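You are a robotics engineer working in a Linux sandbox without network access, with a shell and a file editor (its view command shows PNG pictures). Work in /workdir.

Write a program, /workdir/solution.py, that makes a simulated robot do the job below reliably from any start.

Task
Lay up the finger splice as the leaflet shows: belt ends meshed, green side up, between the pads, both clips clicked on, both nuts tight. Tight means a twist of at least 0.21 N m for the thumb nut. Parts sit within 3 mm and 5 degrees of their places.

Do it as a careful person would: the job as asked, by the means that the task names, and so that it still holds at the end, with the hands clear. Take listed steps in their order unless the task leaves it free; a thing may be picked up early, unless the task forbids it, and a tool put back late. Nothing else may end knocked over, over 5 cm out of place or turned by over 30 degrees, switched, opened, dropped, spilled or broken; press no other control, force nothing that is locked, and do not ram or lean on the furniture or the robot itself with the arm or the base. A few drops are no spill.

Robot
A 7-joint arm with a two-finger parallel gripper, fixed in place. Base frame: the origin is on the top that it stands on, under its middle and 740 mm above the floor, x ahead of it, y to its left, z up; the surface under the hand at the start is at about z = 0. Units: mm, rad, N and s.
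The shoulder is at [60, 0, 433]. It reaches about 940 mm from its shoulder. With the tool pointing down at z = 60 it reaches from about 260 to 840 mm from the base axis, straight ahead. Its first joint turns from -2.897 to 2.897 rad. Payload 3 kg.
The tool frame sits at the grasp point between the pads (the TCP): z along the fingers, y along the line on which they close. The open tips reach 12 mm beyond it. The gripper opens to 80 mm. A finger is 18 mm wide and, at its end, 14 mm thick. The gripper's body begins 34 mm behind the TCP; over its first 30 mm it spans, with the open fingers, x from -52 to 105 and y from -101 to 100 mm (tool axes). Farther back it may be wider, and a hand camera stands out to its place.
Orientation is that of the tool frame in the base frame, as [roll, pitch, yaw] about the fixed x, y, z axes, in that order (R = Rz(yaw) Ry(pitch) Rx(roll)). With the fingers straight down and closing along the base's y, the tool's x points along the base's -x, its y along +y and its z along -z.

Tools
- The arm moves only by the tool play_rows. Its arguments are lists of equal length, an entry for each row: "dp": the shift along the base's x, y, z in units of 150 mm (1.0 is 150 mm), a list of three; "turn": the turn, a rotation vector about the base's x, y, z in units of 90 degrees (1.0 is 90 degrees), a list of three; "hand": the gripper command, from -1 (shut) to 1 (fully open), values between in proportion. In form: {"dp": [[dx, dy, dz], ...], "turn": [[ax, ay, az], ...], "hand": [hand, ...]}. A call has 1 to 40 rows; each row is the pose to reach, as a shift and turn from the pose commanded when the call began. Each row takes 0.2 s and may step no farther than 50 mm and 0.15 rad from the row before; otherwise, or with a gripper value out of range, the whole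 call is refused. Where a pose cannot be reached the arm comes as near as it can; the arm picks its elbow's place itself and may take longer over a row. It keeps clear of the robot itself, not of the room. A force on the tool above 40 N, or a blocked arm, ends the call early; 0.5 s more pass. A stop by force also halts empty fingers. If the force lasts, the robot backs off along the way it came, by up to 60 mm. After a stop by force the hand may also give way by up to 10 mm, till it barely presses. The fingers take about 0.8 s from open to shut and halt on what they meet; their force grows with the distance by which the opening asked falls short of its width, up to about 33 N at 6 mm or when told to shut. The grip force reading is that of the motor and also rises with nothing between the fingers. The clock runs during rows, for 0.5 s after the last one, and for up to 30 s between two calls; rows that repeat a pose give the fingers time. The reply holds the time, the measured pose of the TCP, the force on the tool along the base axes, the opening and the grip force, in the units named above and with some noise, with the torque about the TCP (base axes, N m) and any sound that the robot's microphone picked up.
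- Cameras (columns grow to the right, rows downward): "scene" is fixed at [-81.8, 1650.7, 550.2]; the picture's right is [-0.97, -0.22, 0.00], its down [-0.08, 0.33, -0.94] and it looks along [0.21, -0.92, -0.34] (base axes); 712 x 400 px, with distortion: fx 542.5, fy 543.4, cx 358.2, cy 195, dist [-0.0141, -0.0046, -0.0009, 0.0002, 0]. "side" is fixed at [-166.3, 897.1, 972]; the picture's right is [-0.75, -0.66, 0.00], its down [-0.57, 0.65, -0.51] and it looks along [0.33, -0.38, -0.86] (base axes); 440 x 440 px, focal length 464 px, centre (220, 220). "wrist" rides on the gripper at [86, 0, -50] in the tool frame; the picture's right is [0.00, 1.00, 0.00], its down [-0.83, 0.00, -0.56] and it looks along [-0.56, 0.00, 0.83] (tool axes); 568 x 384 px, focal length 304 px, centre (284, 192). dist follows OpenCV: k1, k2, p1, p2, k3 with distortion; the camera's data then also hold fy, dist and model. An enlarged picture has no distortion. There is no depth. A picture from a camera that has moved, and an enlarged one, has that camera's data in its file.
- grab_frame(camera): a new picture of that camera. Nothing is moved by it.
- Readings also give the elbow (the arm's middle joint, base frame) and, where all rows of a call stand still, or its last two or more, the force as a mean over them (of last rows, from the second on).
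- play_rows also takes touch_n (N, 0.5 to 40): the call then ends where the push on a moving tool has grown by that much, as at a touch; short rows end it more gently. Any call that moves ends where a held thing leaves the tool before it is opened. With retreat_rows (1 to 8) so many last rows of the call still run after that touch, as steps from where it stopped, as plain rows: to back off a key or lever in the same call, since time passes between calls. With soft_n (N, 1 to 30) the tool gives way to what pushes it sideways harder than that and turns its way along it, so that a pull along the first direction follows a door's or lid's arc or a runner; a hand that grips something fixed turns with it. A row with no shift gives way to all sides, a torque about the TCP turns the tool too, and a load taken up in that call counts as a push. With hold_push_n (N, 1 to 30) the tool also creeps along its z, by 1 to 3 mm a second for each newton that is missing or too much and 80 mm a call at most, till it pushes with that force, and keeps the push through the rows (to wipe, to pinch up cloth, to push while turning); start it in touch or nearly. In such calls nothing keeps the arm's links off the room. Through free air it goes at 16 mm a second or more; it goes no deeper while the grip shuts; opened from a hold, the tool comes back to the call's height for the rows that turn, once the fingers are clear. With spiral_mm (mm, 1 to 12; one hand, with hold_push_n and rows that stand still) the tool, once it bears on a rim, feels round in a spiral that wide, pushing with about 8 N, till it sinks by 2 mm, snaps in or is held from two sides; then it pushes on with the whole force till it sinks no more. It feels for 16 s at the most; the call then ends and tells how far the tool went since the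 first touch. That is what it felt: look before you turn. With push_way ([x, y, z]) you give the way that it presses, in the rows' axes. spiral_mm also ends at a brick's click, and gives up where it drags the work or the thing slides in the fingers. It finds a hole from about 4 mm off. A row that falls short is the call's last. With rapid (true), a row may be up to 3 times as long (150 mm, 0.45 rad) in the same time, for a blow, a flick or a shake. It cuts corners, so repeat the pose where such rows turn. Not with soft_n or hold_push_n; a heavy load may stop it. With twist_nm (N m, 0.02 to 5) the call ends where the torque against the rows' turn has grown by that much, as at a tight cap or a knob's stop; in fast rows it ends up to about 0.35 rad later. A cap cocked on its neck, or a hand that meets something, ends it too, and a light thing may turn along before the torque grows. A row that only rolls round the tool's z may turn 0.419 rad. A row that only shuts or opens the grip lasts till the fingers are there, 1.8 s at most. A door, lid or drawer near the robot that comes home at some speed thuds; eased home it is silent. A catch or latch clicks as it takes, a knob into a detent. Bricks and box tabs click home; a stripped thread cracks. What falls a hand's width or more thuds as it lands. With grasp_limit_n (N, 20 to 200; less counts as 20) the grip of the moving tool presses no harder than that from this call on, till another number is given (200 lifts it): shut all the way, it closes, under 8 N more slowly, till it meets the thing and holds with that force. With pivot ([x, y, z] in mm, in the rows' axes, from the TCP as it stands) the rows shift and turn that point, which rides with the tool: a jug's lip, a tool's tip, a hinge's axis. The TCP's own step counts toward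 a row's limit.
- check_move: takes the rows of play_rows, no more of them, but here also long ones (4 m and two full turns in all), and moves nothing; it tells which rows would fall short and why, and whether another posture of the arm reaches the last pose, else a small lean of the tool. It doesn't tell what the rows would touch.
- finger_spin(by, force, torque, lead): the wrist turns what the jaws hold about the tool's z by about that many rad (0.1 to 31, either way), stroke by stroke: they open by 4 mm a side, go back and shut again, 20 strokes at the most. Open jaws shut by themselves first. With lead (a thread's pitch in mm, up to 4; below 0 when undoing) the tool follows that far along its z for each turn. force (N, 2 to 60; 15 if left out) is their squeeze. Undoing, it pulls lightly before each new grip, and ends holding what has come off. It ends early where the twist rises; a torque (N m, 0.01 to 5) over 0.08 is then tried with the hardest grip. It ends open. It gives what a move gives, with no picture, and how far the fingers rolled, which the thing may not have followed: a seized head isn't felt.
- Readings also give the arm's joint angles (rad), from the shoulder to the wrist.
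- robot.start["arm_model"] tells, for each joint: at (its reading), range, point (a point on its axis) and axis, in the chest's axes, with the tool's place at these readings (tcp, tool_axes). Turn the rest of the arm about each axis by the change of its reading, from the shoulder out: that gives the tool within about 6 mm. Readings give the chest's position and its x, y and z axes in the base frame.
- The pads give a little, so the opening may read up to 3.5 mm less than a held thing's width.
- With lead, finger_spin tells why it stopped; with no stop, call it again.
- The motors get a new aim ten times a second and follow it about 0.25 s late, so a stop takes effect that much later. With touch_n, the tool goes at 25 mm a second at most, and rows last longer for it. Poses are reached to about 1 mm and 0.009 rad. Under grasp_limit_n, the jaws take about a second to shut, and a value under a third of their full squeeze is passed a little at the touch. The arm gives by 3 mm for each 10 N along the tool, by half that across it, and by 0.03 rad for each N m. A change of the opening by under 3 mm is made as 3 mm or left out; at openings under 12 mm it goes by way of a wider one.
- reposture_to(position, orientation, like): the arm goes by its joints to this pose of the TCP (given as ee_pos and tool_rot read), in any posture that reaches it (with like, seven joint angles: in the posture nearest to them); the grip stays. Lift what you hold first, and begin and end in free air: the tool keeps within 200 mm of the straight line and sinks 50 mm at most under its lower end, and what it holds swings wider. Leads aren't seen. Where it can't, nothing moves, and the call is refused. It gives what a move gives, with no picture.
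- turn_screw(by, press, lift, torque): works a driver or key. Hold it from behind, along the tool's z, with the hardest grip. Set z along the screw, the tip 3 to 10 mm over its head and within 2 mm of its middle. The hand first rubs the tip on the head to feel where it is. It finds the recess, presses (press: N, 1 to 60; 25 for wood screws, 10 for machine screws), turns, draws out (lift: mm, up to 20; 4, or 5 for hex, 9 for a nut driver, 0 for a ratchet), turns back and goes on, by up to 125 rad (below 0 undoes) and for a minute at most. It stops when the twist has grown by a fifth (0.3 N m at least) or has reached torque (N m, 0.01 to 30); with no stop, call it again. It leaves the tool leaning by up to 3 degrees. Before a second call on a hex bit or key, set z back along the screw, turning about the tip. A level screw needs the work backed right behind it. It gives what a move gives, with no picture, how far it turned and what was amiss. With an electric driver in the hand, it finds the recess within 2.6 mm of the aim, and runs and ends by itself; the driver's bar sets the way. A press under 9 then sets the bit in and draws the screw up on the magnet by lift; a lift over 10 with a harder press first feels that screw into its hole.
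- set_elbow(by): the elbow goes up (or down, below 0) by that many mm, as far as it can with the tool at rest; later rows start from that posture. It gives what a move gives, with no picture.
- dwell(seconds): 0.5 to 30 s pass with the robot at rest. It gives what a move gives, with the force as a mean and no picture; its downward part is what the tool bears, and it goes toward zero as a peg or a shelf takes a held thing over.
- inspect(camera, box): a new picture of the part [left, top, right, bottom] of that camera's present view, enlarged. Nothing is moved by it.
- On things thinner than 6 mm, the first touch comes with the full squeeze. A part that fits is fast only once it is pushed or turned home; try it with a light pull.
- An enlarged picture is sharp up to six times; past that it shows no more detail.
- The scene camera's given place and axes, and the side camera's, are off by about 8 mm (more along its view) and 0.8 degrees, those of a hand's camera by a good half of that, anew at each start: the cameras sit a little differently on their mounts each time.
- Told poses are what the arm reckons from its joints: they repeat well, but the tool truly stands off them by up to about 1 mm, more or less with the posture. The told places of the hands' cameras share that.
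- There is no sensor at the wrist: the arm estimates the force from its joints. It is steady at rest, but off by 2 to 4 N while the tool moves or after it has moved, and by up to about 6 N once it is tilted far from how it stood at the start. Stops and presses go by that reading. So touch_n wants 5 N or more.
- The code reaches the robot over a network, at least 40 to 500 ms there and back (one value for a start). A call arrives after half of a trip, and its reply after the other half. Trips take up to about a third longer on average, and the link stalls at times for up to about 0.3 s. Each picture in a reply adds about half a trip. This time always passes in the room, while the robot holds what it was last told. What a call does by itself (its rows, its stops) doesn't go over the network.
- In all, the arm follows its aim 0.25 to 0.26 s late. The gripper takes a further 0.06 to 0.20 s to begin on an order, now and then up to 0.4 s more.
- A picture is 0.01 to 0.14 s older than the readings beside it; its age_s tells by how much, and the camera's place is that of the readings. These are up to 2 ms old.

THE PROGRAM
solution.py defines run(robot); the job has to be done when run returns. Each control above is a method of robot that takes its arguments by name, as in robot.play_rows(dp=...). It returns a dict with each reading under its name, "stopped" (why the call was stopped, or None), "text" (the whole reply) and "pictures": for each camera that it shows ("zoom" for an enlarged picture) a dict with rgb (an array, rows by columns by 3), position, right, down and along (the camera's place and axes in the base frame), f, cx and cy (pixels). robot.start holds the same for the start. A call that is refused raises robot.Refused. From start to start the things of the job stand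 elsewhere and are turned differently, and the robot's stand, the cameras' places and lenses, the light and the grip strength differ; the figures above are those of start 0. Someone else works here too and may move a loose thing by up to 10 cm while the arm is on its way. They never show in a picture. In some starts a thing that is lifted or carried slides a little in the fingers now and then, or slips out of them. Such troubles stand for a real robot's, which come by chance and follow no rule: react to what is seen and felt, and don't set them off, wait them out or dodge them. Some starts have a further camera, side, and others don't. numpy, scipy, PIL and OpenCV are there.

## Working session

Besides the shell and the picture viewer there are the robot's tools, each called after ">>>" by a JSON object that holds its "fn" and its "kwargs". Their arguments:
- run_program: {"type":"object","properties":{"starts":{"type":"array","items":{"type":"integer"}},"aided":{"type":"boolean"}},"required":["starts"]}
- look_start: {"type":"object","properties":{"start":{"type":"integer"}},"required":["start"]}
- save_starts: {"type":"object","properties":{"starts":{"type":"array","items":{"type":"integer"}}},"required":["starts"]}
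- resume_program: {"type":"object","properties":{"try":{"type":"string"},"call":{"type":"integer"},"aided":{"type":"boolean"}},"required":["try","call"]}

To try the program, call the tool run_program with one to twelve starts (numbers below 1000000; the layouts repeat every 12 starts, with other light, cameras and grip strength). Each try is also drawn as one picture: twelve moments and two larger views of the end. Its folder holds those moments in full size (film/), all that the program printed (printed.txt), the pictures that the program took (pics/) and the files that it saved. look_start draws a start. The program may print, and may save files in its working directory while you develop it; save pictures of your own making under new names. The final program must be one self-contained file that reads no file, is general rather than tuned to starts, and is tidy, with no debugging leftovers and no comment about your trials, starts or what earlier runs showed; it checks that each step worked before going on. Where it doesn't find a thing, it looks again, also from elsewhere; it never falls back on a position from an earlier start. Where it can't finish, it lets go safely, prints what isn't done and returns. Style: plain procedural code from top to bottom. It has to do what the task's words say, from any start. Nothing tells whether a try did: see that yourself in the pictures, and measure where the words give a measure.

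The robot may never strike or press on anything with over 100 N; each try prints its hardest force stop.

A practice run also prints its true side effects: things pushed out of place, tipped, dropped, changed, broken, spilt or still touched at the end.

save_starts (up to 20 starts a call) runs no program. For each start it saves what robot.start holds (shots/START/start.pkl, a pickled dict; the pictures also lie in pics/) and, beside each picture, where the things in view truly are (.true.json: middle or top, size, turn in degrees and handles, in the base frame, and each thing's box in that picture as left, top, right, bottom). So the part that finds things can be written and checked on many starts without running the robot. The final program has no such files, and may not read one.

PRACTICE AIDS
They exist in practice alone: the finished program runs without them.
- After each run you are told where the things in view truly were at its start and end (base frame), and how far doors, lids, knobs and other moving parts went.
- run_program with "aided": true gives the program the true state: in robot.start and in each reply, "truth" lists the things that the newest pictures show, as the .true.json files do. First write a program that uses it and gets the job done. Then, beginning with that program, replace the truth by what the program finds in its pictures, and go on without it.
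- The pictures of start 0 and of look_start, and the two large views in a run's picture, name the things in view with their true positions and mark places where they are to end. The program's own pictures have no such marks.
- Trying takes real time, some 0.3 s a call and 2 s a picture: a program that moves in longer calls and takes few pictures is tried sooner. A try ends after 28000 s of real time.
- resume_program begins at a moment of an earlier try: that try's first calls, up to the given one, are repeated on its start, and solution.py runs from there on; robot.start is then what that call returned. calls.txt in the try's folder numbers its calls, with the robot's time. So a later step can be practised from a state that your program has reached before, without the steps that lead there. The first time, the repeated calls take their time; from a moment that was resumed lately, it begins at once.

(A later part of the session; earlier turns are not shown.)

```bash
cd /workdir && awk 'NR>=205 && NR<=336 {printf "%s %s %s (%.1f) | ", $1,$2,$4,$2-p; if (NR%4==0) print ""} {p=$2}' runs/079_start178/calls.txt; echo; echo; echo REF 176; awk '{a[NR]=$1" "$2" "$4; t[NR]=$2} END{for(i=NR-110;i<=NR;i++){printf "%s (%.1f) | ", a[i], t[i]-t[i-1]; if(i%4==0) print ""}}' runs/080_start178/calls.txt
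```

```text
205 435.7 play_rows (2.5) | 206 435.9 grab_frame (0.2) | 207 438.8 play_rows (2.9) | 208 441.5 play_rows (2.7) | 
209 443.9 play_rows (2.4) | 210 446.2 play_rows (2.3) | 211 447.6 play_rows (1.4) | 212 447.8 grab_frame (0.2) | 
213 451.2 play_rows (3.4) | 214 453.6 reposture_to (2.4) | 215 455.2 check_move (1.6) | 216 459.7 play_rows (4.5) | 
217 459.9 grab_frame (0.2) | 218 461.9 play_rows (2.0) | 219 464.2 play_rows (2.3) | 220 466.3 play_rows (2.1) | 
221 468.6 play_rows (2.3) | 222 470.0 check_move (1.4) | 223 473.8 play_rows (3.8) | 224 475.3 play_rows (1.5) | 
225 477.6 play_rows (2.3) | 226 479.5 play_rows (1.9) | 227 481.9 play_rows (2.4) | 228 482.2 check_move (0.3) | 
229 487.0 play_rows (4.8) | 230 487.2 grab_frame (0.2) | 231 489.2 play_rows (2.0) | 232 491.3 play_rows (2.1) | 
233 493.4 play_rows (2.1) | 234 495.5 play_rows (2.1) | 235 495.7 grab_frame (0.2) | 236 496.1 check_move (0.4) | 
237 501.8 play_rows (5.7) | 238 503.1 play_rows (1.3) | 239 505.1 play_rows (2.0) | 240 505.3 grab_frame (0.2) | 
241 509.2 play_rows (3.9) | 242 511.1 play_rows (1.9) | 243 513.4 play_rows (2.3) | 244 514.7 play_rows (1.3) | 
245 514.9 grab_frame (0.2) | 246 515.5 check_move (0.6) | 247 520.1 play_rows (4.6) | 248 520.3 grab_frame (0.2) | 
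249 522.3 play_rows (2.0) | 250 524.4 play_rows (2.1) | 251 526.5 play_rows (2.1) | 252 528.6 play_rows (2.1) | 
253 528.9 grab_frame (0.3) | 254 529.3 check_move (0.4) | 255 534.0 play_rows (4.7) | 256 535.2 play_rows (1.2) | 
257 535.5 grab_frame (0.3) | 258 540.0 play_rows (4.5) | 259 542.3 play_rows (2.3) | 260 544.6 play_rows (2.3) | 
261 546.0 play_rows (1.4) | 262 546.1 grab_frame (0.1) | 263 546.8 check_move (0.7) | 264 552.4 play_rows (5.6) | 
265 552.6 grab_frame (0.2) | 266 554.8 play_rows (2.2) | 267 557.1 play_rows (2.3) | 268 559.2 play_rows (2.1) | 
269 561.3 play_rows (2.1) | 270 561.5 grab_frame (0.2) | 271 562.0 check_move (0.5) | 272 567.2 play_rows (5.2) | 
273 568.5 play_rows (1.3) | 274 568.7 grab_frame (0.2) | 275 571.2 play_rows (2.5) | 276 636.9 finger_spin (65.7) | 
277 638.6 play_rows (1.7) | 278 644.1 play_rows (5.5) | 279 645.2 play_rows (1.1) | 280 711.8 finger_spin (66.6) | 
281 713.5 play_rows (1.7) | 282 719.0 play_rows (5.5) | 283 720.1 play_rows (1.1) | 284 722.2 play_rows (2.1) | 
285 725.2 play_rows (3.0) | 286 727.2 play_rows (2.0) | 287 729.1 play_rows (1.9) | 288 731.2 play_rows (2.1) | 
289 733.3 play_rows (2.1) | 290 734.4 play_rows (1.1) | 291 736.7 play_rows (2.3) | 292 738.8 play_rows (2.1) | 
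293 740.9 play_rows (2.1) | 294 742.6 play_rows (1.7) | 295 744.9 play_rows (2.3) | 296 746.3 play_rows (1.4) | 
297 746.5 grab_frame (0.2) | 298 747.7 check_move (1.2) | 299 752.4 play_rows (4.7) | 300 752.7 grab_frame (0.3) | 
301 754.8 play_rows (2.1) | 302 756.9 play_rows (2.1) | 303 759.0 play_rows (2.1) | 304 761.2 play_rows (2.2) | 
305 763.7 check_move (2.5) | 306 769.4 play_rows (5.7) | 307 772.6 play_rows (3.2) | 308 773.9 play_rows (1.3) | 
309 776.2 play_rows (2.3) | 310 778.1 play_rows (1.9) | 311 780.4 play_rows (2.3) | 312 780.8 check_move (0.4) | 
313 785.6 play_rows (4.8) | 314 785.8 grab_frame (0.2) | 315 787.9 play_rows (2.1) | 316 790.1 play_rows (2.2) | 
317 792.2 play_rows (2.1) | 318 794.3 play_rows (2.1) | 319 794.5 grab_frame (0.2) | 320 794.9 check_move (0.4) | 
321 799.2 play_rows (4.3) | 322 800.6 play_rows (1.4) | 323 800.8 grab_frame (0.2) | 324 803.2 play_rows (2.4) | 
325 869.7 finger_spin (66.5) | 326 871.5 play_rows (1.8) | 327 877.0 play_rows (5.5) | 328 878.9 play_rows (1.9) | 
329 946.5 finger_spin (67.6) | 330 948.2 play_rows (1.7) | 331 953.8 play_rows (5.6) | 332 955.5 play_rows (1.7) | 
333 1007.1 finger_spin (51.6) | 334 1009.0 play_rows (1.9) | 335 1011.5 play_rows (2.5) | 336 1013.6 play_rows (2.1) | 


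REF 176
183 392.7 play_rows (3.6) | 184 392.9 grab_frame (0.2) | 
185 395.1 play_rows (2.2) | 186 397.2 play_rows (2.1) | 187 399.3 play_rows (2.1) | 188 401.4 play_rows (2.1) | 
189 401.7 grab_frame (0.3) | 190 402.1 check_move (0.4) | 191 405.8 play_rows (3.7) | 192 408.3 play_rows (2.5) | 
193 408.6 grab_frame (0.3) | 194 411.2 play_rows (2.6) | 195 414.0 play_rows (2.8) | 196 416.6 play_rows (2.6) | 
197 419.0 play_rows (2.4) | 198 421.3 play_rows (2.3) | 199 422.6 play_rows (1.3) | 200 422.9 grab_frame (0.3) | 
201 424.7 check_move (1.8) | 202 428.4 play_rows (3.7) | 203 428.6 grab_frame (0.2) | 204 430.6 play_rows (2.0) | 
205 432.7 play_rows (2.1) | 206 434.8 play_rows (2.1) | 207 437.1 play_rows (2.3) | 208 438.5 check_move (1.4) | 
209 442.3 play_rows (3.8) | 210 443.6 play_rows (1.3) | 211 445.9 play_rows (2.3) | 212 448.2 play_rows (2.3) | 
213 450.5 play_rows (2.3) | 214 450.9 check_move (0.4) | 215 455.6 play_rows (4.7) | 216 455.8 grab_frame (0.2) | 
217 457.8 play_rows (2.0) | 218 459.9 play_rows (2.1) | 219 462.0 play_rows (2.1) | 220 464.1 play_rows (2.1) | 
221 464.2 grab_frame (0.1) | 222 464.7 check_move (0.5) | 223 470.3 play_rows (5.6) | 224 471.6 play_rows (1.3) | 
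225 473.7 play_rows (2.1) | 226 473.9 grab_frame (0.2) | 227 477.9 play_rows (4.0) | 228 479.8 play_rows (1.9) | 
229 482.1 play_rows (2.3) | 230 483.5 play_rows (1.4) | 231 483.7 grab_frame (0.2) | 232 484.3 check_move (0.6) | 
233 488.9 play_rows (4.6) | 234 489.2 grab_frame (0.3) | 235 491.2 play_rows (2.0) | 236 493.3 play_rows (2.1) | 
237 495.4 play_rows (2.1) | 238 497.5 play_rows (2.1) | 239 497.8 grab_frame (0.3) | 240 498.2 check_move (0.4) | 
241 502.8 play_rows (4.6) | 242 504.1 play_rows (1.3) | 243 504.4 grab_frame (0.3) | 244 508.8 play_rows (4.4) | 
245 510.7 play_rows (1.9) | 246 513.0 play_rows (2.3) | 247 514.4 play_rows (1.4) | 248 514.6 grab_frame (0.2) | 
249 515.3 check_move (0.7) | 250 521.1 play_rows (5.8) | 251 521.3 grab_frame (0.2) | 252 523.4 play_rows (2.1) | 
253 525.6 play_rows (2.2) | 254 527.5 play_rows (1.9) | 255 529.6 play_rows (2.1) | 256 529.8 grab_frame (0.2) | 
257 530.3 check_move (0.5) | 258 535.5 play_rows (5.2) | 259 536.8 play_rows (1.3) | 260 537.0 grab_frame (0.2) | 
261 539.7 play_rows (2.7) | 262 541.8 play_rows (2.1) | 263 544.1 play_rows (2.3) | 264 545.1 check_move (1.0) | 
265 549.9 play_rows (4.8) | 266 550.1 grab_frame (0.2) | 267 552.3 play_rows (2.2) | 268 554.6 play_rows (2.3) | 
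269 556.7 play_rows (2.1) | 270 558.8 play_rows (2.1) | 271 561.3 check_move (2.5) | 272 567.1 play_rows (5.8) | 
273 570.2 play_rows (3.1) | 274 571.7 play_rows (1.5) | 275 573.8 play_rows (2.1) | 276 575.8 play_rows (2.0) | 
277 578.1 play_rows (2.3) | 278 578.5 check_move (0.4) | 279 583.3 play_rows (4.8) | 280 583.5 grab_frame (0.2) | 
281 585.6 play_rows (2.1) | 282 587.7 play_rows (2.1) | 283 589.9 play_rows (2.2) | 284 592.0 play_rows (2.1) | 
285 592.2 grab_frame (0.2) | 286 592.6 check_move (0.4) | 287 597.0 play_rows (4.4) | 288 598.3 play_rows (1.3) | 
289 598.5 grab_frame (0.2) | 290 601.1 play_rows (2.6) | 291 603.2 play_rows (2.1) | 292 605.6 play_rows (2.4) | 
293 607.7 play_rows (2.1) | 
```

View /workdir/runs/079_start178/film.png

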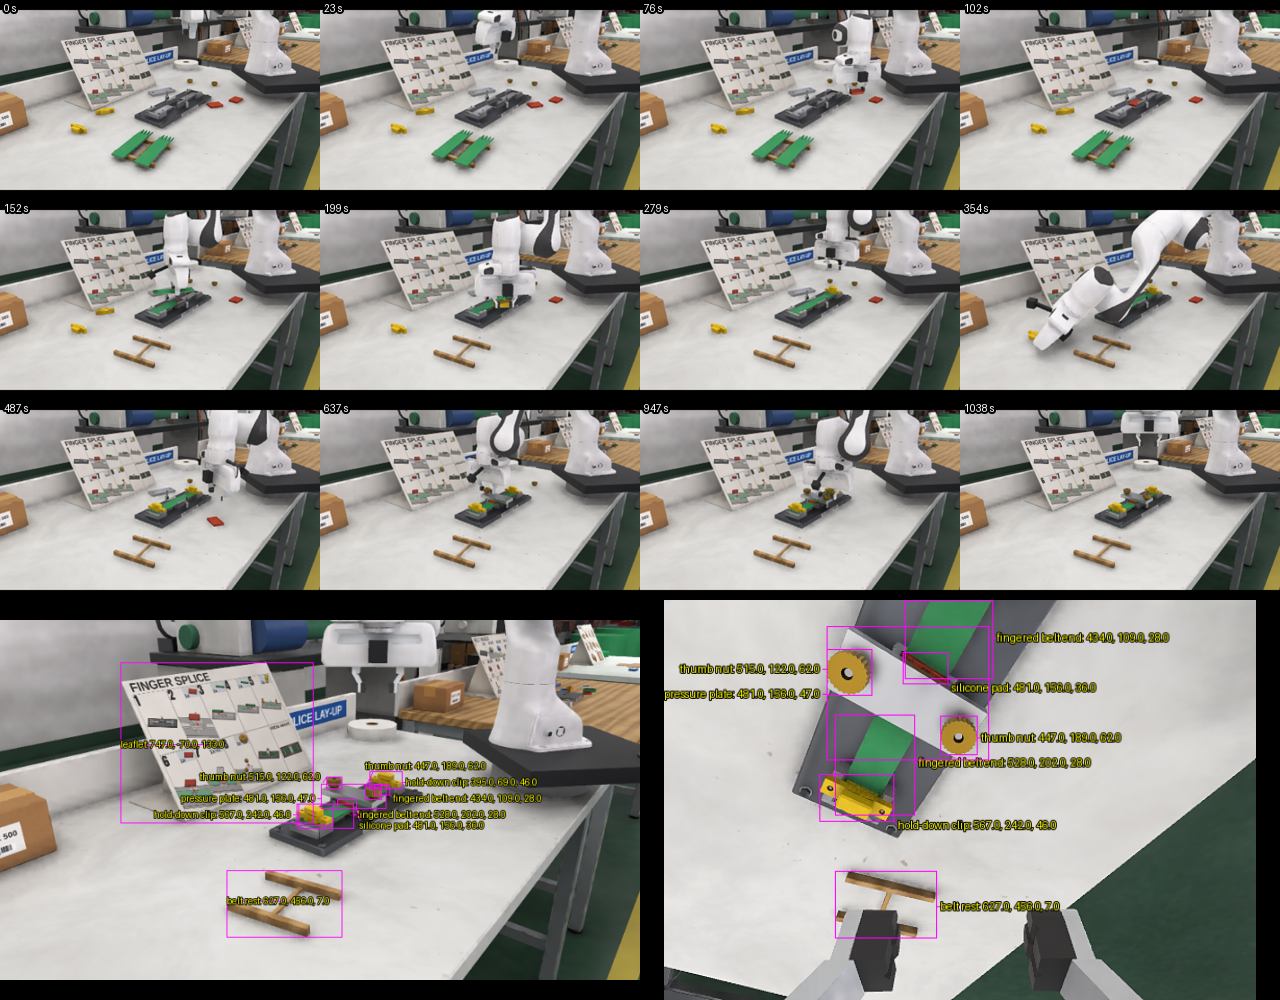

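```bash
cd /workdir && cmp solution.py dev/final_candidate.py && echo "final in place" && ls runs | grep -E "start(18[0-9]|19[01])$"
```

```text
final in place
```

>>> {"fn": "run_program", "kwargs": {"starts": [180,181,182,183,184,185,186,187,188,189,190,191]}}

```text
start 180: the program ran to its end; ended at 764 s after 240 calls; force stops 0; side effects: none; picture: runs/089_start180/film.png
truly, at the start (base frame, mm): fingered belt end middle [119.0, 717.0, 17.0], turned -51.0 degrees; silicone pad middle [131.0, 269.0, 5.0], turned -39.0 degrees; fingered belt end middle [176.0, 763.0, 17.0], turned -51.0 degrees; silicone pad middle [242.0, 49.0, 5.0], turned 158.0 degrees; pressure plate middle [376.0, -34.0, 6.0], turned 65.0 degrees; hold-down clip middle [363.0, 694.0, 14.0], turned -77.0 degrees; thumb nut middle [379.0, 233.0, 9.0], turned -58.0 degrees; hold-down clip middle [348.0, 619.0, 14.0], turned -118.0 degrees; thumb nut middle [274.0, 154.0, 9.0], turned -57.0 degrees; leaflet middle [567.0, 428.0, 133.0], turned -101.0 degrees
truly, at the end (base frame, mm): fingered belt end middle [230.0, 516.0, 28.0], turned -90.0 degrees; silicone pad middle [230.0, 450.0, 21.0], turned -91.0 degrees; fingered belt end middle [230.0, 385.0, 28.0], turned 90.0 degrees; silicone pad middle [230.0, 450.0, 36.0], turned -90.0 degrees; pressure plate middle [230.0, 450.0, 47.0], turned -90.0 degrees; hold-down clip middle [230.0, 572.0, 46.0], turned -90.0 degrees; thumb nut middle [278.0, 450.0, 62.0], turned 34.0 degrees; hold-down clip middle [230.0, 328.0, 46.0], turned -90.0 degrees; thumb nut middle [182.0, 450.0, 62.0], turned 40.0 degrees; belt rest middle [142.0, 747.0, 7.0], turned -51.0 degrees; leaflet middle [567.0, 428.0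, 133.0], turned -101.0 degrees
The splice is laid up.

start 181: the program ran to its end; ended at 928 s after 323 calls; force stops 0; side effects: none; picture: runs/089_start181/film.png
truly, at the start (base frame, mm): fingered belt end middle [616.0, 545.0, 17.0], turned -102.0 degrees; silicone pad middle [287.0, 198.0, 5.0], turned -92.0 degrees; fingered belt end middle [688.0, 529.0, 17.0], turned -102.0 degrees; silicone pad middle [319.0, 9.0, 5.0], turned -107.0 degrees; pressure plate middle [568.0, 98.0, 6.0], turned 14.0 degrees; hold-down clip middle [726.0, 391.0, 9.0], turned 33.0 degrees; thumb nut middle [459.0, -42.0, 9.0], turned -121.0 degrees; hold-down clip middle [726.0, 276.0, 9.0], turned -24.0 degrees; thumb nut middle [415.0, -88.0, 9.0], turned -151.0 degrees
truly, at the end (base frame, mm): fingered belt end middle [528.0, 273.0, 28.0], turned -135.0 degrees; silicone pad middle [481.0, 227.0, 21.0], turned 45.0 degrees; fingered belt end middle [435.0, 179.0, 28.0], turned 45.0 degrees; silicone pad middle [481.0, 227.0, 36.0], turned 45.0 degrees; pressure plate middle [481.0, 226.0, 47.0], turned 45.0 degrees; hold-down clip middle [567.0, 312.0, 46.0], turned 45.0 degrees; thumb nut middle [515.0, 192.0, 62.0], turned -74.0 degrees; hold-down clip middle [395.0, 140.0, 46.0], turned -135.0 degrees; thumb nut middle [447.0, 260.0, 62.0], turned -106.0 degrees; leaflet middle [739.0, -7.0, 133.0], turned -136.0 degrees; belt rest middle [653.0, 546.0, 7.0], turned -103.0 degrees
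The splice is laid up.

start 182: the program ran to its end; ended at 870 s after 312 calls; force stops 0; side effects: none; picture: runs/089_start182/film.png
truly, at the start (base frame, mm): fingered belt end middle [559.0, 470.0, 17.0], turned -121.0 degrees; silicone pad middle [239.0, 20.0, 5.0], turned -132.0 degrees; fingered belt end middle [622.0, 432.0, 17.0], turned -121.0 degrees; silicone pad middle [277.0, -66.0, 5.0], turned -153.0 degrees; pressure plate middle [258.0, -286.0, 6.0], turned -25.0 degrees; hold-down clip middle [709.0, 267.0, 9.0], turned -134.0 degrees; thumb nut middle [320.0, -137.0, 9.0], turned 162.0 degrees; hold-down clip middle [834.0, 274.0, 14.0], turned -135.0 degrees; thumb nut middle [229.0, -123.0, 9.0], turned -108.0 degrees; leaflet middle [641.0, -87.0, 133.0], turned -146.0 degrees
truly, at the end (base frame, mm): fingered belt end middle [434.0, 108.0, 28.0], turned 45.0 degrees; silicone pad middle [481.0, 156.0, 21.0], turned 45.0 degrees; fingered belt end middle [528.0, 202.0, 28.0], turned -135.0 degrees; silicone pad middle [481.0, 156.0, 36.0], turned 45.0 degrees; pressure plate middle [481.0, 155.0, 47.0], turned 45.0 degrees; hold-down clip middle [395.0, 69.0, 46.0], turned 45.0 degrees; thumb nut middle [515.0, 122.0, 62.0], turned 124.0 degrees; hold-down clip middle [567.0, 242.0, 46.0], turned -135.0 degrees; thumb nut middle [447.0, 189.0, 62.0], turned -71.0 degrees; leaflet middle [641.0, -87.0, 133.0], turned -146.0 degrees; belt rest middle [595.0, 458.0, 7.0], turned -121.0 degrees
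The nut slipped out of the fingers; looking for it.
The splice is laid up.

start 183: the program ran to its end; ended at 929 s after 336 calls; force stops 0; side effects: none; picture: runs/089_start183/film.png
truly, at the start (base frame, mm): fingered belt end middle [681.0, 431.0, 17.0], turned -141.0 degrees; silicone pad middle [244.0, 128.0, 5.0], turned -162.0 degrees; fingered belt end middle [727.0, 373.0, 17.0], turned -141.0 degrees; silicone pad middle [187.0, -52.0, 5.0], turned -128.0 degrees; pressure plate middle [435.0, -66.0, 6.0], turned 161.0 degrees; hold-down clip middle [681.0, 221.0, 9.0], turned 45.0 degrees; thumb nut middle [353.0, -21.0, 9.0], turned -142.0 degrees; hold-down clip middle [807.0, 302.0, 9.0], turned -80.0 degrees; thumb nut middle [308.0, -50.0, 9.0], turned -165.0 degrees; belt rest middle [711.0, 408.0, 7.0], turned -141.0 degrees
truly, at the end (base frame, mm): fingered belt end middle [435.0, 109.0, 28.0], turned 45.0 degrees; silicone pad middle [481.0, 156.0, 21.0], turned 45.0 degrees; fingered belt end middle [528.0, 202.0, 28.0], turned -135.0 degrees; silicone pad middle [481.0, 156.0, 36.0], turned 45.0 degrees; pressure plate middle [481.0, 155.0, 47.0], turned -135.0 degrees; hold-down clip middle [395.0, 69.0, 46.0], turned 45.0 degrees; thumb nut middle [515.0, 122.0, 62.0], turned 147.0 degrees; hold-down clip middle [567.0, 242.0, 46.0], turned 45.0 degrees; thumb nut middle [447.0, 189.0, 62.0], turned -98.0 degrees; leaflet middle [668.0, -120.0, 133.0], turned -140.0 degrees; belt rest middle [711.0, 408.0, 7.0], turned -141.0 degrees
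The clip slipped out of the fingers; looking for it.
The splice is laid up.

start 184: the program ran to its end; ended at 949 s after 294 calls; force stops 0; side effects: none; picture: runs/089_start184/film.png
truly, at the start (base frame, mm): fingered belt end middle [585.0, 331.0, 17.0], turned -146.0 degrees; silicone pad middle [256.0, -143.0, 5.0], turned -110.0 degrees; fingered belt end middle [626.0, 269.0, 17.0], turned -146.0 degrees; silicone pad middle [137.0, -175.0, 5.0], turned -143.0 degrees; pressure plate middle [445.0, -78.0, 6.0], turned -75.0 degrees; hold-down clip middle [623.0, 47.0, 9.0], turned -34.0 degrees; thumb nut middle [334.0, -225.0, 9.0], turned -170.0 degrees; hold-down clip middle [820.0, 270.0, 9.0], turned 16.0 degrees; thumb nut middle [186.0, -212.0, 9.0], turned 158.0 degrees; leaflet middle [745.0, -93.0, 133.0], turned -138.0 degrees; roll of belting middle [240.0, -566.0, 20.0], turned 45.0 degrees
truly, at the end (base frame, mm): fingered belt end middle [363.0, 38.0, 28.0], turned 45.0 degrees; silicone pad middle [411.0, 85.0, 21.0], turned -135.0 degrees; fingered belt end middle [457.0, 132.0, 28.0], turned -135.0 degrees; silicone pad middle [410.0, 85.0, 36.0], turned -135.0 degrees; pressure plate middle [411.0, 85.0, 47.0], turned 45.0 degrees; hold-down clip middle [324.0, -1.0, 46.0], turned 45.0 degrees; thumb nut middle [444.0, 51.0, 62.0], turned -147.0 degrees; hold-down clip middle [496.0, 171.0, 46.0], turned 45.0 degrees; thumb nut middle [376.0, 119.0, 62.0], turned -148.0 degrees; belt rest middle [614.0, 304.0, 7.0], turned -146.0 degrees
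The splice is laid up.

start 185: the program ran to its end; ended at 891 s after 324 calls; force stops 0; side effects: none; picture: runs/089_start185/film.png
truly, at the start (base frame, mm): fingered belt end middle [608.0, 409.0, 17.0], turned -108.0 degrees; silicone pad middle [193.0, 31.0, 5.0], turned -14.0 degrees; fingered belt end middle [679.0, 386.0, 17.0], turned -108.0 degrees; silicone pad middle [225.0, -55.0, 5.0], turned -113.0 degrees; pressure plate middle [540.0, -26.0, 6.0], turned 155.0 degrees; hold-down clip middle [775.0, 190.0, 9.0], turned 50.0 degrees; thumb nut middle [311.0, -67.0, 9.0], turned -105.0 degrees; hold-down clip middle [818.0, 344.0, 9.0], turned -46.0 degrees; thumb nut middle [243.0, -138.0, 9.0], turned -168.0 degrees; belt rest middle [646.0, 406.0, 7.0], turned -108.0 degrees
truly, at the end (base frame, mm): fingered belt end middle [528.0, 202.0, 28.0], turned -135.0 degrees; silicone pad middle [481.0, 156.0, 21.0], turned -135.0 degrees; fingered belt end middle [434.0, 109.0, 28.0], turned 45.0 degrees; silicone pad middle [481.0, 156.0, 36.0], turned -135.0 degrees; pressure plate middle [481.0, 156.0, 47.0], turned -135.0 degrees; hold-down clip middle [395.0, 69.0, 46.0], turned 45.0 degrees; thumb nut middle [515.0, 122.0, 62.0], turned -46.0 degrees; hold-down clip middle [567.0, 242.0, 46.0], turned 45.0 degrees; thumb nut middle [447.0, 189.0, 62.0], turned -119.0 degrees; belt rest middle [646.0, 406.0, 7.0], turned -108.0 degrees; leaflet middle [757.0, -61.0, 133.0], turned -134.0 degrees
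The splice is laid up.

start 186: the program ran to its end; ended at 895 s after 315 calls; force stops 1, the hardest at 40 N; side effects: none; picture: runs/089_start186/film.png
truly, at the start (base frame, mm): fingered belt end middle [598.0, 355.0, 17.0], turned -154.0 degrees; silicone pad middle [191.0, 23.0, 5.0], turned -119.0 degrees; fingered belt end middle [630.0, 288.0, 17.0], turned -154.0 degrees; silicone pad middle [143.0, -133.0, 5.0], turned 68.0 degrees; pressure plate middle [464.0, -50.0, 6.0], turned 30.0 degrees; hold-down clip middle [576.0, 98.0, 14.0], turned -158.0 degrees; thumb nut middle [244.0, -213.0, 9.0], turned -133.0 degrees; hold-down clip middle [680.0, 125.0, 9.0], turned 108.0 degrees; thumb nut middle [98.0, -221.0, 9.0], turned 137.0 degrees; belt rest middle [622.0, 325.0, 7.0], turned -154.0 degrees
truly, at the end (base frame, mm): fingered belt end middle [363.0, 38.0, 28.0], turned 45.0 degrees; silicone pad middle [410.0, 85.0, 21.0], turned 46.0 degrees; fingered belt end middle [457.0, 132.0, 28.0], turned -135.0 degrees; silicone pad middle [410.0, 85.0, 36.0], turned -135.0 degrees; pressure plate middle [411.0, 85.0, 47.0], turned 45.0 degrees; hold-down clip middle [324.0, -1.0, 46.0], turned -135.0 degrees; thumb nut middle [444.0, 51.0, 62.0], turned -104.0 degrees; hold-down clip middle [496.0, 171.0, 46.0], turned 45.0 degrees; thumb nut middle [376.0, 119.0, 62.0], turned 99.0 degrees; belt rest middle [622.0, 324.0, 7.0], turned -154.0 degrees; leaflet middle [612.0, -234.0, 133.0], turned -135.0 degrees
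The splice is laid up.

start 187: the program ran to its end; ended at 800 s after 295 calls; force stops 0; side effects: none; picture: runs/089_start187/film.png
truly, at the start (base frame, mm): fingered belt end middle [131.0, 784.0, 17.0], turned -109.0 degrees; silicone pad middle [78.0, 310.0, 5.0], turned -125.0 degrees; fingered belt end middle [201.0, 760.0, 17.0], turned -109.0 degrees; silicone pad middle [192.0, 77.0, 5.0], turned -101.0 degrees; pressure plate middle [372.0, 382.0, 6.0], turned -131.0 degrees; hold-down clip middle [369.0, 687.0, 14.0], turned -95.0 degrees; thumb nut middle [290.0, 155.0, 9.0], turned -4.0 degrees; hold-down clip middle [432.0, 738.0, 9.0], turned -81.0 degrees; thumb nut middle [414.0, 133.0, 9.0], turned -124.0 degrees
truly, at the end (base frame, mm): fingered belt end middle [229.0, 384.0, 28.0], turned 90.0 degrees; silicone pad middle [229.0, 450.0, 21.0], turned -90.0 degrees; fingered belt end middle [230.0, 516.0, 28.0], turned -90.0 degrees; silicone pad middle [230.0, 451.0, 36.0], turned -91.0 degrees; pressure plate middle [230.0, 451.0, 47.0], turned -90.0 degrees; hold-down clip middle [230.0, 328.0, 46.0], turned -90.0 degrees; thumb nut middle [278.0, 450.0, 62.0], turned -32.0 degrees; hold-down clip middle [230.0, 572.0, 46.0], turned 90.0 degrees; thumb nut middle [182.0, 450.0, 62.0], turned -7.0 degrees; leaflet middle [567.0, 419.0, 133.0], turned -87.0 degrees; belt rest middle [169.0, 781.0, 7.0], turned -109.0 degrees
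The nut slipped out of the fingers; looking for it.
The splice is laid up.

start 188: the program ran to its end; ended at 912 s after 285 calls; force stops 1, the hardest at 40 N; side effects: none; picture: runs/089_start188/film.png
truly, at the start (base frame, mm): fingered belt end middle [590.0, 573.0, 17.0], turned -111.0 degrees; silicone pad middle [268.0, 228.0, 5.0], turned -96.0 degrees; fingered belt end middle [659.0, 547.0, 17.0], turned -111.0 degrees; silicone pad middle [186.0, 142.0, 5.0], turned -155.0 degrees; pressure plate middle [508.0, 109.0, 6.0], turned -106.0 degrees; hold-down clip middle [633.0, 301.0, 14.0], turned -136.0 degrees; thumb nut middle [375.0, -5.0, 9.0], turned -123.0 degrees; hold-down clip middle [715.0, 413.0, 9.0], turned -94.0 degrees; thumb nut middle [281.0, 13.0, 9.0], turned -167.0 degrees
truly, at the end (base frame, mm): fingered belt end middle [528.0, 344.0, 28.0], turned -135.0 degrees; silicone pad middle [481.0, 297.0, 21.0], turned 45.0 degrees; fingered belt end middle [434.0, 250.0, 28.0], turned 45.0 degrees; silicone pad middle [481.0, 297.0, 36.0], turned 45.0 degrees; pressure plate middle [481.0, 297.0, 47.0], turned -135.0 degrees; hold-down clip middle [395.0, 211.0, 46.0], turned -135.0 degrees; thumb nut middle [515.0, 263.0, 62.0], turned 130.0 degrees; hold-down clip middle [567.0, 383.0, 46.0], turned 45.0 degrees; thumb nut middle [447.0, 331.0, 62.0], turned -113.0 degrees; belt rest middle [629.0, 568.0, 7.0], turned -111.0 degrees; leaflet middle [785.0, 97.0, 133.0], turned -133.0 degrees
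The splice is laid up.

start 189: the program ran to its end; ended at 761 s after 252 calls; force stops 0; side effects: none; picture: runs/089_start189/film.png
truly, at the start (base frame, mm): fingered belt end middle [757.0, -105.0, 17.0], turned -146.0 degrees; silicone pad middle [230.0, -246.0, 5.0], turned -151.0 degrees; fingered belt end middle [799.0, -166.0, 17.0], turned -146.0 degrees; silicone pad middle [144.0, -150.0, 5.0], turned -54.0 degrees; pressure plate middle [374.0, -372.0, 6.0], turned -110.0 degrees; hold-down clip middle [687.0, -305.0, 14.0], turned -158.0 degrees; thumb nut middle [152.0, -337.0, 9.0], turned -151.0 degrees; hold-down clip middle [714.0, -389.0, 9.0], turned 61.0 degrees; thumb nut middle [119.0, -271.0, 9.0], turned -162.0 degrees; leaflet middle [428.0, -561.0, 133.0], turned 175.0 degrees
truly, at the end (base frame, mm): fingered belt end middle [517.0, -230.0, 28.0], turned 180.0 degrees; silicone pad middle [450.0, -230.0, 21.0], turned 0.0 degrees; fingered belt end middle [384.0, -230.0, 28.0], turned 0.0 degrees; silicone pad middle [450.0, -230.0, 36.0], turned -1.0 degrees; pressure plate middle [450.0, -230.0, 47.0], turned 0.0 degrees; hold-down clip middle [328.0, -230.0, 46.0], turned -180.0 degrees; thumb nut middle [450.0, -278.0, 62.0], turned -171.0 degrees; hold-down clip middle [572.0, -230.0, 46.0], turned 0.0 degrees; thumb nut middle [450.0, -182.0, 62.0], turned -157.0 degrees; leaflet middle [428.0, -561.0, 133.0], turned 175.0 degrees; belt rest middle [785.0, -130.0, 7.0], turned -145.0 degrees
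The splice is laid up.

start 190: the program ran to its end; ended at 971 s after 329 calls; force stops 0; side effects: none; picture: runs/089_start190/film.png
truly, at the start (base frame, mm): fingered belt end middle [591.0, 470.0, 17.0], turned -124.0 degrees; silicone pad middle [319.0, 153.0, 5.0], turned -168.0 degrees; fingered belt end middle [652.0, 428.0, 17.0], turned -124.0 degrees; silicone pad middle [211.0, 109.0, 5.0], turned -139.0 degrees; pressure plate middle [521.0, -31.0, 6.0], turned 115.0 degrees; hold-down clip middle [766.0, 171.0, 9.0], turned -77.0 degrees; thumb nut middle [354.0, -172.0, 9.0], turned -146.0 degrees; hold-down clip middle [840.0, 309.0, 9.0], turned 50.0 degrees; thumb nut middle [238.0, -109.0, 9.0], turned -149.0 degrees; belt rest middle [626.0, 457.0, 7.0], turned -124.0 degrees
truly, at the end (base frame, mm): fingered belt end middle [434.0, 109.0, 28.0], turned 45.0 degrees; silicone pad middle [481.0, 155.0, 21.0], turned -135.0 degrees; fingered belt end middle [528.0, 202.0, 28.0], turned -135.0 degrees; silicone pad middle [481.0, 156.0, 36.0], turned 45.0 degrees; pressure plate middle [482.0, 156.0, 47.0], turned -135.0 degrees; hold-down clip middle [395.0, 69.0, 46.0], turned 45.0 degrees; thumb nut middle [515.0, 122.0, 62.0], turned -130.0 degrees; hold-down clip middle [567.0, 242.0, 46.0], turned 45.0 degrees; thumb nut middle [447.0, 189.0, 62.0], turned -126.0 degrees; leaflet middle [747.0, -70.0, 133.0], turned -132.0 degrees; belt rest middle [628.0, 456.0, 7.0], turned -124.0 degrees
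The splice is laid up.

start 191: the program ran to its end; ended at 1017 s after 337 calls; force stops 0; side effects: none; picture: runs/089_start191/film.png
truly, at the start (base frame, mm): fingered belt end middle [758.0, -187.0, 17.0], turned 177.0 degrees; silicone pad middle [219.0, -228.0, 5.0], turned 107.0 degrees; fingered belt end middle [754.0, -261.0, 17.0], turned 177.0 degrees; silicone pad middle [64.0, -331.0, 5.0], turned 171.0 degrees; pressure plate middle [271.0, -24.0, 6.0], turned -109.0 degrees; hold-down clip middle [674.0, -435.0, 14.0], turned 167.0 degrees; thumb nut middle [233.0, -297.0, 9.0], turned 177.0 degrees; hold-down clip middle [767.0, -414.0, 9.0], turned 30.0 degrees; thumb nut middle [5.0, -230.0, 9.0], turned -7.0 degrees; leaflet middle [378.0, -494.0, 133.0], turned -170.0 degrees
truly, at the end (base frame, mm): fingered belt end middle [384.0, -230.0, 28.0], turned 0.0 degrees; silicone pad middle [450.0, -230.0, 21.0], turned -180.0 degrees; fingered belt end middle [517.0, -230.0, 28.0], turned 180.0 degrees; silicone pad middle [450.0, -230.0, 36.0], turned 0.0 degrees; pressure plate middle [450.0, -230.0, 47.0], turned 0.0 degrees; hold-down clip middle [328.0, -230.0, 46.0], turned 0.0 degrees; thumb nut middle [450.0, -278.0, 62.0], turned 162.0 degrees; hold-down clip middle [572.0, -230.0, 46.0], turned 0.0 degrees; thumb nut middle [450.0, -182.0, 62.0], turned -153.0 degrees; leaflet middle [378.0, -494.0, 133.0], turned -170.0 degrees; belt rest middle [765.0, -225.0, 7.0], turned 177.0 degrees
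The splice is laid up.
```

```bash
cd /workdir && python3 - <<'EOF'
from PIL import Image, ImageDraw
ims=[]
for s in range(180,192):
    im=Image.open(f'runs/089_start{s}/film.png').convert('RGB')
    c=im.crop((660,598,1260,1000)).resize((480,322))
    ImageDraw.Draw(c).text((4,4),str(s),fill=(255,0,0))
    ims.append(c)
W=Image.new('RGB',(480*4,322*3))
for i,c in enumerate(ims): W.paste(c,(480*(i%4),322*(i//4)))
W.save('dev/ends_089.png')
EOF
for s in 186 188; do echo == $s; awk '{printf "%s %s(%.1f) ", $1,substr($4,1,6),$2-p; p=$2; if(NR%10==0) print ""}' runs/089_start$s/calls.txt; echo; done
```

```text
== 186
1 play_r(1.6) 2 repost(1.9) 3 repost(0.7) 4 grab_f(0.1) 5 repost(2.0) 6 grab_f(0.1) 7 repost(2.1) 8 grab_f(0.0) 9 repost(2.1) 10 grab_f(0.1) 
11 play_r(5.0) 12 grab_f(0.0) 13 play_r(4.4) 14 grab_f(0.1) 15 play_r(3.9) 16 grab_f(0.1) 17 play_r(3.9) 18 grab_f(0.1) 19 play_r(5.7) 20 play_r(1.2) 
21 grab_f(0.1) 22 play_r(2.7) 23 grab_f(0.1) 24 play_r(4.5) 25 grab_f(0.1) 26 check_(11.2) 27 play_r(4.8) 28 grab_f(0.1) 29 play_r(1.8) 30 play_r(2.0) 
31 play_r(2.0) 32 play_r(3.5) 33 check_(1.1) 34 play_r(5.5) 35 play_r(1.8) 36 play_r(1.2) 37 play_r(2.0) 38 play_r(2.0) 39 play_r(2.1) 40 play_r(3.1) 
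41 repost(4.5) 42 check_(0.1) 43 play_r(3.2) 44 grab_f(0.1) 45 play_r(1.8) 46 play_r(2.2) 47 play_r(2.0) 48 play_r(2.0) 49 grab_f(0.1) 50 check_(0.2) 
51 play_r(3.7) 52 play_r(2.4) 53 grab_f(0.1) 54 play_r(3.6) 55 play_r(2.2) 56 play_r(2.2) 57 play_r(1.0) 58 grab_f(0.1) 59 check_(0.4) 60 play_r(5.8) 
61 grab_f(0.1) 62 play_r(2.4) 63 play_r(2.0) 64 play_r(2.0) 65 play_r(2.0) 66 grab_f(0.1) 67 check_(0.2) 68 play_r(3.6) 69 play_r(2.2) 70 grab_f(0.1) 
71 play_r(3.5) 72 play_r(1.8) 73 play_r(2.2) 74 play_r(1.4) 75 grab_f(0.0) 76 check_(0.4) 77 play_r(3.4) 78 grab_f(0.1) 79 play_r(2.2) 80 play_r(1.9) 
81 play_r(2.0) 82 play_r(2.0) 83 grab_f(0.1) 84 check_(0.3) 85 play_r(5.5) 86 play_r(3.6) 87 play_r(2.2) 88 grab_f(0.0) 89 play_r(3.5) 90 play_r(1.6) 
91 check_(0.1) 92 play_r(1.7) 93 play_r(2.1) 94 grab_f(0.1) 95 play_r(3.5) 96 play_r(1.6) 97 check_(0.1) 98 play_r(1.6) 99 play_r(2.2) 100 grab_f(0.1) 
101 play_r(3.4) 102 play_r(2.7) 103 play_r(2.1) 104 play_r(1.5) 105 grab_f(0.0) 106 check_(0.4) 107 play_r(5.7) 108 play_r(3.0) 109 grab_f(0.1) 110 play_r(2.0) 
111 play_r(2.2) 112 play_r(2.0) 113 play_r(2.0) 114 grab_f(0.0) 115 check_(0.4) 116 play_r(4.1) 117 play_r(2.4) 118 grab_f(0.1) 119 play_r(2.4) 120 play_r(2.6) 
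121 play_r(2.7) 122 play_r(2.1) 123 grab_f(0.1) 124 check_(0.5) 125 play_r(5.5) 126 grab_f(0.1) 127 play_r(1.9) 128 play_r(1.9) 129 play_r(2.0) 130 play_r(2.0) 
131 check_(2.6) 132 play_r(5.3) 133 play_r(1.1) 134 play_r(2.0) 135 play_r(2.0) 136 play_r(2.2) 137 check_(0.2) 138 play_r(3.4) 139 grab_f(0.1) 140 play_r(1.9) 
141 play_r(2.0) 142 play_r(1.0) 143 play_r(2.0) 144 grab_f(0.1) 145 check_(0.2) 146 play_r(3.2) 147 play_r(2.4) 148 grab_f(0.1) 149 play_r(3.0) 150 play_r(2.6) 
151 play_r(2.6) 152 play_r(2.2) 153 play_r(1.0) 154 grab_f(0.0) 155 check_(0.9) 156 play_r(4.9) 157 grab_f(0.1) 158 play_r(1.8) 159 play_r(1.9) 160 play_r(2.0) 
161 play_r(2.2) 162 check_(1.4) 163 play_r(5.7) 164 play_r(4.0) 165 play_r(1.2) 166 play_r(2.1) 167 play_r(1.8) 168 play_r(2.2) 169 play_r(3.0) 170 repost(1.6) 
171 check_(0.2) 172 play_r(3.2) 173 grab_f(0.1) 174 play_r(1.8) 175 play_r(2.0) 176 play_r(2.0) 177 play_r(2.0) 178 grab_f(0.0) 179 check_(0.2) 180 play_r(3.7) 
181 play_r(1.8) 182 grab_f(0.1) 183 play_r(3.6) 184 play_r(1.8) 185 play_r(2.2) 186 play_r(1.0) 187 grab_f(0.1) 188 check_(0.3) 189 play_r(2.2) 190 grab_f(0.1) 
191 play_r(1.8) 192 play_r(1.9) 193 play_r(2.0) 194 play_r(2.0) 195 grab_f(0.1) 196 check_(0.2) 197 play_r(3.1) 198 play_r(1.2) 199 grab_f(0.1) 200 play_r(4.3) 
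201 play_r(1.8) 202 play_r(2.2) 203 play_r(1.2) 204 grab_f(0.0) 205 check_(0.5) 206 play_r(5.4) 207 grab_f(0.1) 208 play_r(1.9) 209 play_r(2.0) 210 play_r(2.0) 
211 play_r(2.0) 212 grab_f(0.0) 213 check_(0.3) 214 play_r(5.1) 215 play_r(1.2) 216 grab_f(0.0) 217 play_r(2.4) 218 finger(65.0) 219 play_r(1.6) 220 play_r(5.4) 
221 play_r(1.2) 222 finger(65.4) 223 play_r(1.6) 224 play_r(5.4) 225 play_r(1.2) 226 play_r(1.8) 227 play_r(0.9) 228 play_r(2.2) 229 play_r(1.8) 230 play_r(2.0) 
231 play_r(2.0) 232 play_r(2.0) 233 play_r(1.9) 234 play_r(2.0) 235 play_r(2.0) 236 play_r(1.6) 237 play_r(2.2) 238 play_r(1.2) 239 grab_f(0.1) 240 check_(0.9) 
241 play_r(5.6) 242 grab_f(0.1) 243 play_r(2.7) 244 grab_f(0.1) 245 play_r(2.4) 246 grab_f(0.1) 247 check_(2.5) 248 play_r(3.2) 249 grab_f(0.1) 250 play_r(1.8) 
251 play_r(2.0) 252 play_r(2.0) 253 play_r(2.0) 254 check_(2.2) 255 play_r(5.7) 256 play_r(5.4) 257 play_r(0.8) 258 play_r(1.2) 259 play_r(2.0) 260 play_r(1.8) 
261 play_r(2.2) 262 play_r(3.0) 263 repost(1.6) 264 check_(0.2) 265 play_r(3.5) 266 grab_f(0.0) 267 play_r(2.0) 268 play_r(2.0) 269 play_r(2.0) 270 play_r(2.0) 
271 grab_f(0.0) 272 check_(0.3) 273 play_r(3.3) 274 play_r(1.2) 275 grab_f(0.1) 276 play_r(2.3) 277 finger(65.2) 278 play_r(1.5) 279 play_r(5.4) 280 play_r(2.4) 
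281 finger(66.1) 282 play_r(1.6) 283 play_r(5.5) 284 play_r(1.9) 285 play_r(2.0) 286 play_r(2.4) 287 play_r(1.6) 288 play_r(2.2) 289 play_r(2.0) 290 finger(22.7) 
291 play_r(1.5) 292 play_r(4.0) 293 play_r(2.0) 294 play_r(2.4) 295 play_r(1.6) 296 play_r(2.0) 297 play_r(2.0) 298 finger(22.1) 299 play_r(1.6) 300 play_r(4.0) 
301 play_r(2.0) 302 play_r(2.9) 303 play_r(1.7) 304 play_r(2.0) 305 play_r(2.0) 306 play_r(2.0) 307 play_r(1.0) 308 play_r(2.2) 309 play_r(2.2) 310 play_r(2.0) 
311 play_r(1.5) 312 play_r(2.2) 313 play_r(1.2) 314 grab_f(0.1) 315 play_r(1.9) 
== 188
1 play_r(1.6) 2 repost(2.4) 3 repost(0.9) 4 grab_f(0.2) 5 repost(2.2) 6 grab_f(0.1) 7 repost(2.2) 8 grab_f(0.2) 9 repost(2.2) 10 grab_f(0.1) 
11 play_r(6.4) 12 play_r(1.3) 13 grab_f(0.1) 14 play_r(4.6) 15 grab_f(0.2) 16 play_r(3.9) 17 grab_f(0.2) 18 play_r(4.1) 19 grab_f(0.1) 20 play_r(5.8) 
21 play_r(1.9) 22 grab_f(0.1) 23 play_r(2.8) 24 grab_f(0.2) 25 play_r(4.6) 26 grab_f(0.2) 27 check_(13.7) 28 play_r(3.7) 29 grab_f(0.2) 30 play_r(2.0) 
31 play_r(2.1) 32 play_r(2.1) 33 play_r(2.1) 34 grab_f(0.2) 35 check_(0.3) 36 play_r(5.7) 37 play_r(1.3) 38 play_r(2.4) 39 grab_f(0.2) 40 play_r(3.8) 
41 play_r(1.9) 42 play_r(2.3) 43 play_r(1.3) 44 grab_f(0.2) 45 play_r(3.4) 46 repost(5.0) 47 check_(0.3) 48 play_r(4.6) 49 grab_f(0.2) 50 play_r(2.5) 
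51 play_r(2.1) 52 play_r(2.1) 53 play_r(2.0) 54 grab_f(0.2) 55 check_(0.4) 56 play_r(3.8) 57 play_r(2.3) 58 grab_f(0.2) 59 play_r(3.6) 60 play_r(1.8) 
61 play_r(2.4) 62 play_r(1.4) 63 grab_f(0.2) 64 check_(0.5) 65 play_r(3.6) 66 grab_f(0.1) 67 play_r(2.3) 68 play_r(2.1) 69 play_r(2.0) 70 play_r(2.1) 
71 grab_f(0.2) 72 check_(0.5) 73 play_r(5.8) 74 play_r(2.3) 75 play_r(2.2) 76 grab_f(0.2) 77 play_r(3.6) 78 play_r(2.3) 79 play_r(2.3) 80 play_r(1.5) 
81 grab_f(0.2) 82 check_(0.5) 83 play_r(5.9) 84 play_r(1.9) 85 grab_f(0.2) 86 play_r(2.2) 87 play_r(2.1) 88 play_r(2.1) 89 play_r(2.2) 90 grab_f(0.1) 
91 check_(0.5) 92 play_r(4.4) 93 play_r(2.5) 94 grab_f(0.2) 95 play_r(2.6) 96 play_r(2.7) 97 play_r(2.7) 98 play_r(2.3) 99 play_r(2.3) 100 play_r(1.3) 
101 grab_f(0.2) 102 check_(0.6) 103 play_r(4.1) 104 grab_f(0.2) 105 play_r(2.0) 106 play_r(2.1) 107 play_r(2.1) 108 play_r(2.1) 109 check_(3.5) 110 play_r(5.6) 
111 play_r(1.3) 112 play_r(1.5) 113 play_r(2.3) 114 play_r(1.9) 115 play_r(2.2) 116 check_(0.3) 117 play_r(3.7) 118 grab_f(0.2) 119 play_r(2.1) 120 play_r(2.1) 
121 play_r(2.1) 122 play_r(2.1) 123 grab_f(0.2) 124 check_(0.3) 125 play_r(4.3) 126 play_r(2.5) 127 grab_f(0.2) 128 play_r(2.6) 129 play_r(2.6) 130 play_r(2.7) 
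131 play_r(2.3) 132 play_r(1.0) 133 play_r(1.7) 134 grab_f(0.2) 135 check_(1.2) 136 play_r(5.9) 137 play_r(1.5) 138 grab_f(0.2) 139 play_r(1.9) 140 play_r(2.1) 
141 play_r(1.9) 142 play_r(3.7) 143 repost(2.6) 144 play_r(2.9) 145 grab_f(0.2) 146 play_r(2.6) 147 grab_f(0.2) 148 check_(2.4) 149 play_r(3.5) 150 grab_f(0.2) 
151 play_r(1.9) 152 play_r(2.3) 153 play_r(2.1) 154 play_r(2.1) 155 check_(1.3) 156 play_r(4.8) 157 play_r(1.5) 158 play_r(2.0) 159 play_r(2.0) 160 play_r(2.3) 
161 check_(0.3) 162 play_r(4.5) 163 grab_f(0.2) 164 play_r(1.9) 165 play_r(2.1) 166 play_r(2.1) 167 play_r(2.0) 168 grab_f(0.2) 169 check_(0.3) 170 play_r(4.1) 
171 play_r(1.8) 172 grab_f(0.2) 173 play_r(3.8) 174 play_r(1.9) 175 play_r(2.2) 176 play_r(1.3) 177 grab_f(0.2) 178 check_(0.5) 179 play_r(2.7) 180 grab_f(0.2) 
181 play_r(1.9) 182 play_r(2.1) 183 play_r(2.1) 184 play_r(2.0) 185 grab_f(0.2) 186 check_(0.3) 187 play_r(3.8) 188 play_r(1.3) 189 grab_f(0.2) 190 play_r(4.4) 
191 play_r(2.0) 192 play_r(2.3) 193 play_r(1.4) 194 grab_f(0.2) 195 check_(0.7) 196 play_r(3.3) 197 grab_f(0.2) 198 play_r(2.2) 199 play_r(2.0) 200 play_r(2.2) 
201 play_r(2.0) 202 grab_f(0.2) 203 check_(0.4) 204 play_r(5.0) 205 play_r(1.2) 206 grab_f(0.2) 207 play_r(2.5) 208 finger(66.1) 209 play_r(1.7) 210 play_r(5.5) 
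211 play_r(1.5) 212 finger(67.3) 213 play_r(1.6) 214 play_r(5.7) 215 play_r(1.6) 216 finger(40.9) 217 play_r(1.7) 218 play_r(3.2) 219 play_r(2.1) 220 play_r(1.0) 
221 play_r(2.3) 222 play_r(1.9) 223 play_r(2.1) 224 play_r(2.1) 225 play_r(1.0) 226 play_r(2.3) 227 play_r(1.9) 228 play_r(2.1) 229 play_r(1.7) 230 play_r(2.3) 
231 play_r(1.3) 232 grab_f(0.2) 233 check_(1.0) 234 play_r(4.4) 235 grab_f(0.2) 236 play_r(2.0) 237 play_r(2.1) 238 play_r(2.1) 239 play_r(2.1) 240 check_(2.3) 
241 play_r(5.8) 242 play_r(2.1) 243 play_r(1.5) 244 play_r(2.2) 245 play_r(2.1) 246 play_r(2.3) 247 check_(0.4) 248 play_r(2.1) 249 grab_f(0.1) 250 play_r(2.2) 
251 play_r(2.0) 252 play_r(2.1) 253 play_r(2.1) 254 grab_f(0.4) 255 check_(0.3) 256 play_r(3.0) 257 play_r(1.2) 258 grab_f(0.2) 259 play_r(2.7) 260 finger(66.7) 
261 play_r(1.6) 262 play_r(5.5) 263 play_r(1.5) 264 finger(68.6) 265 play_r(1.6) 266 play_r(5.5) 267 play_r(1.1) 268 finger(53.7) 269 play_r(1.7) 270 play_r(1.7) 
271 play_r(2.1) 272 play_r(1.0) 273 play_r(2.3) 274 play_r(2.1) 275 play_r(2.1) 276 play_r(2.1) 277 play_r(1.1) 278 play_r(2.3) 279 play_r(2.3) 280 play_r(2.0) 
281 play_r(1.7) 282 play_r(2.3) 283 play_r(1.3) 284 grab_f(0.2) 285 play_r(2.0) 
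```

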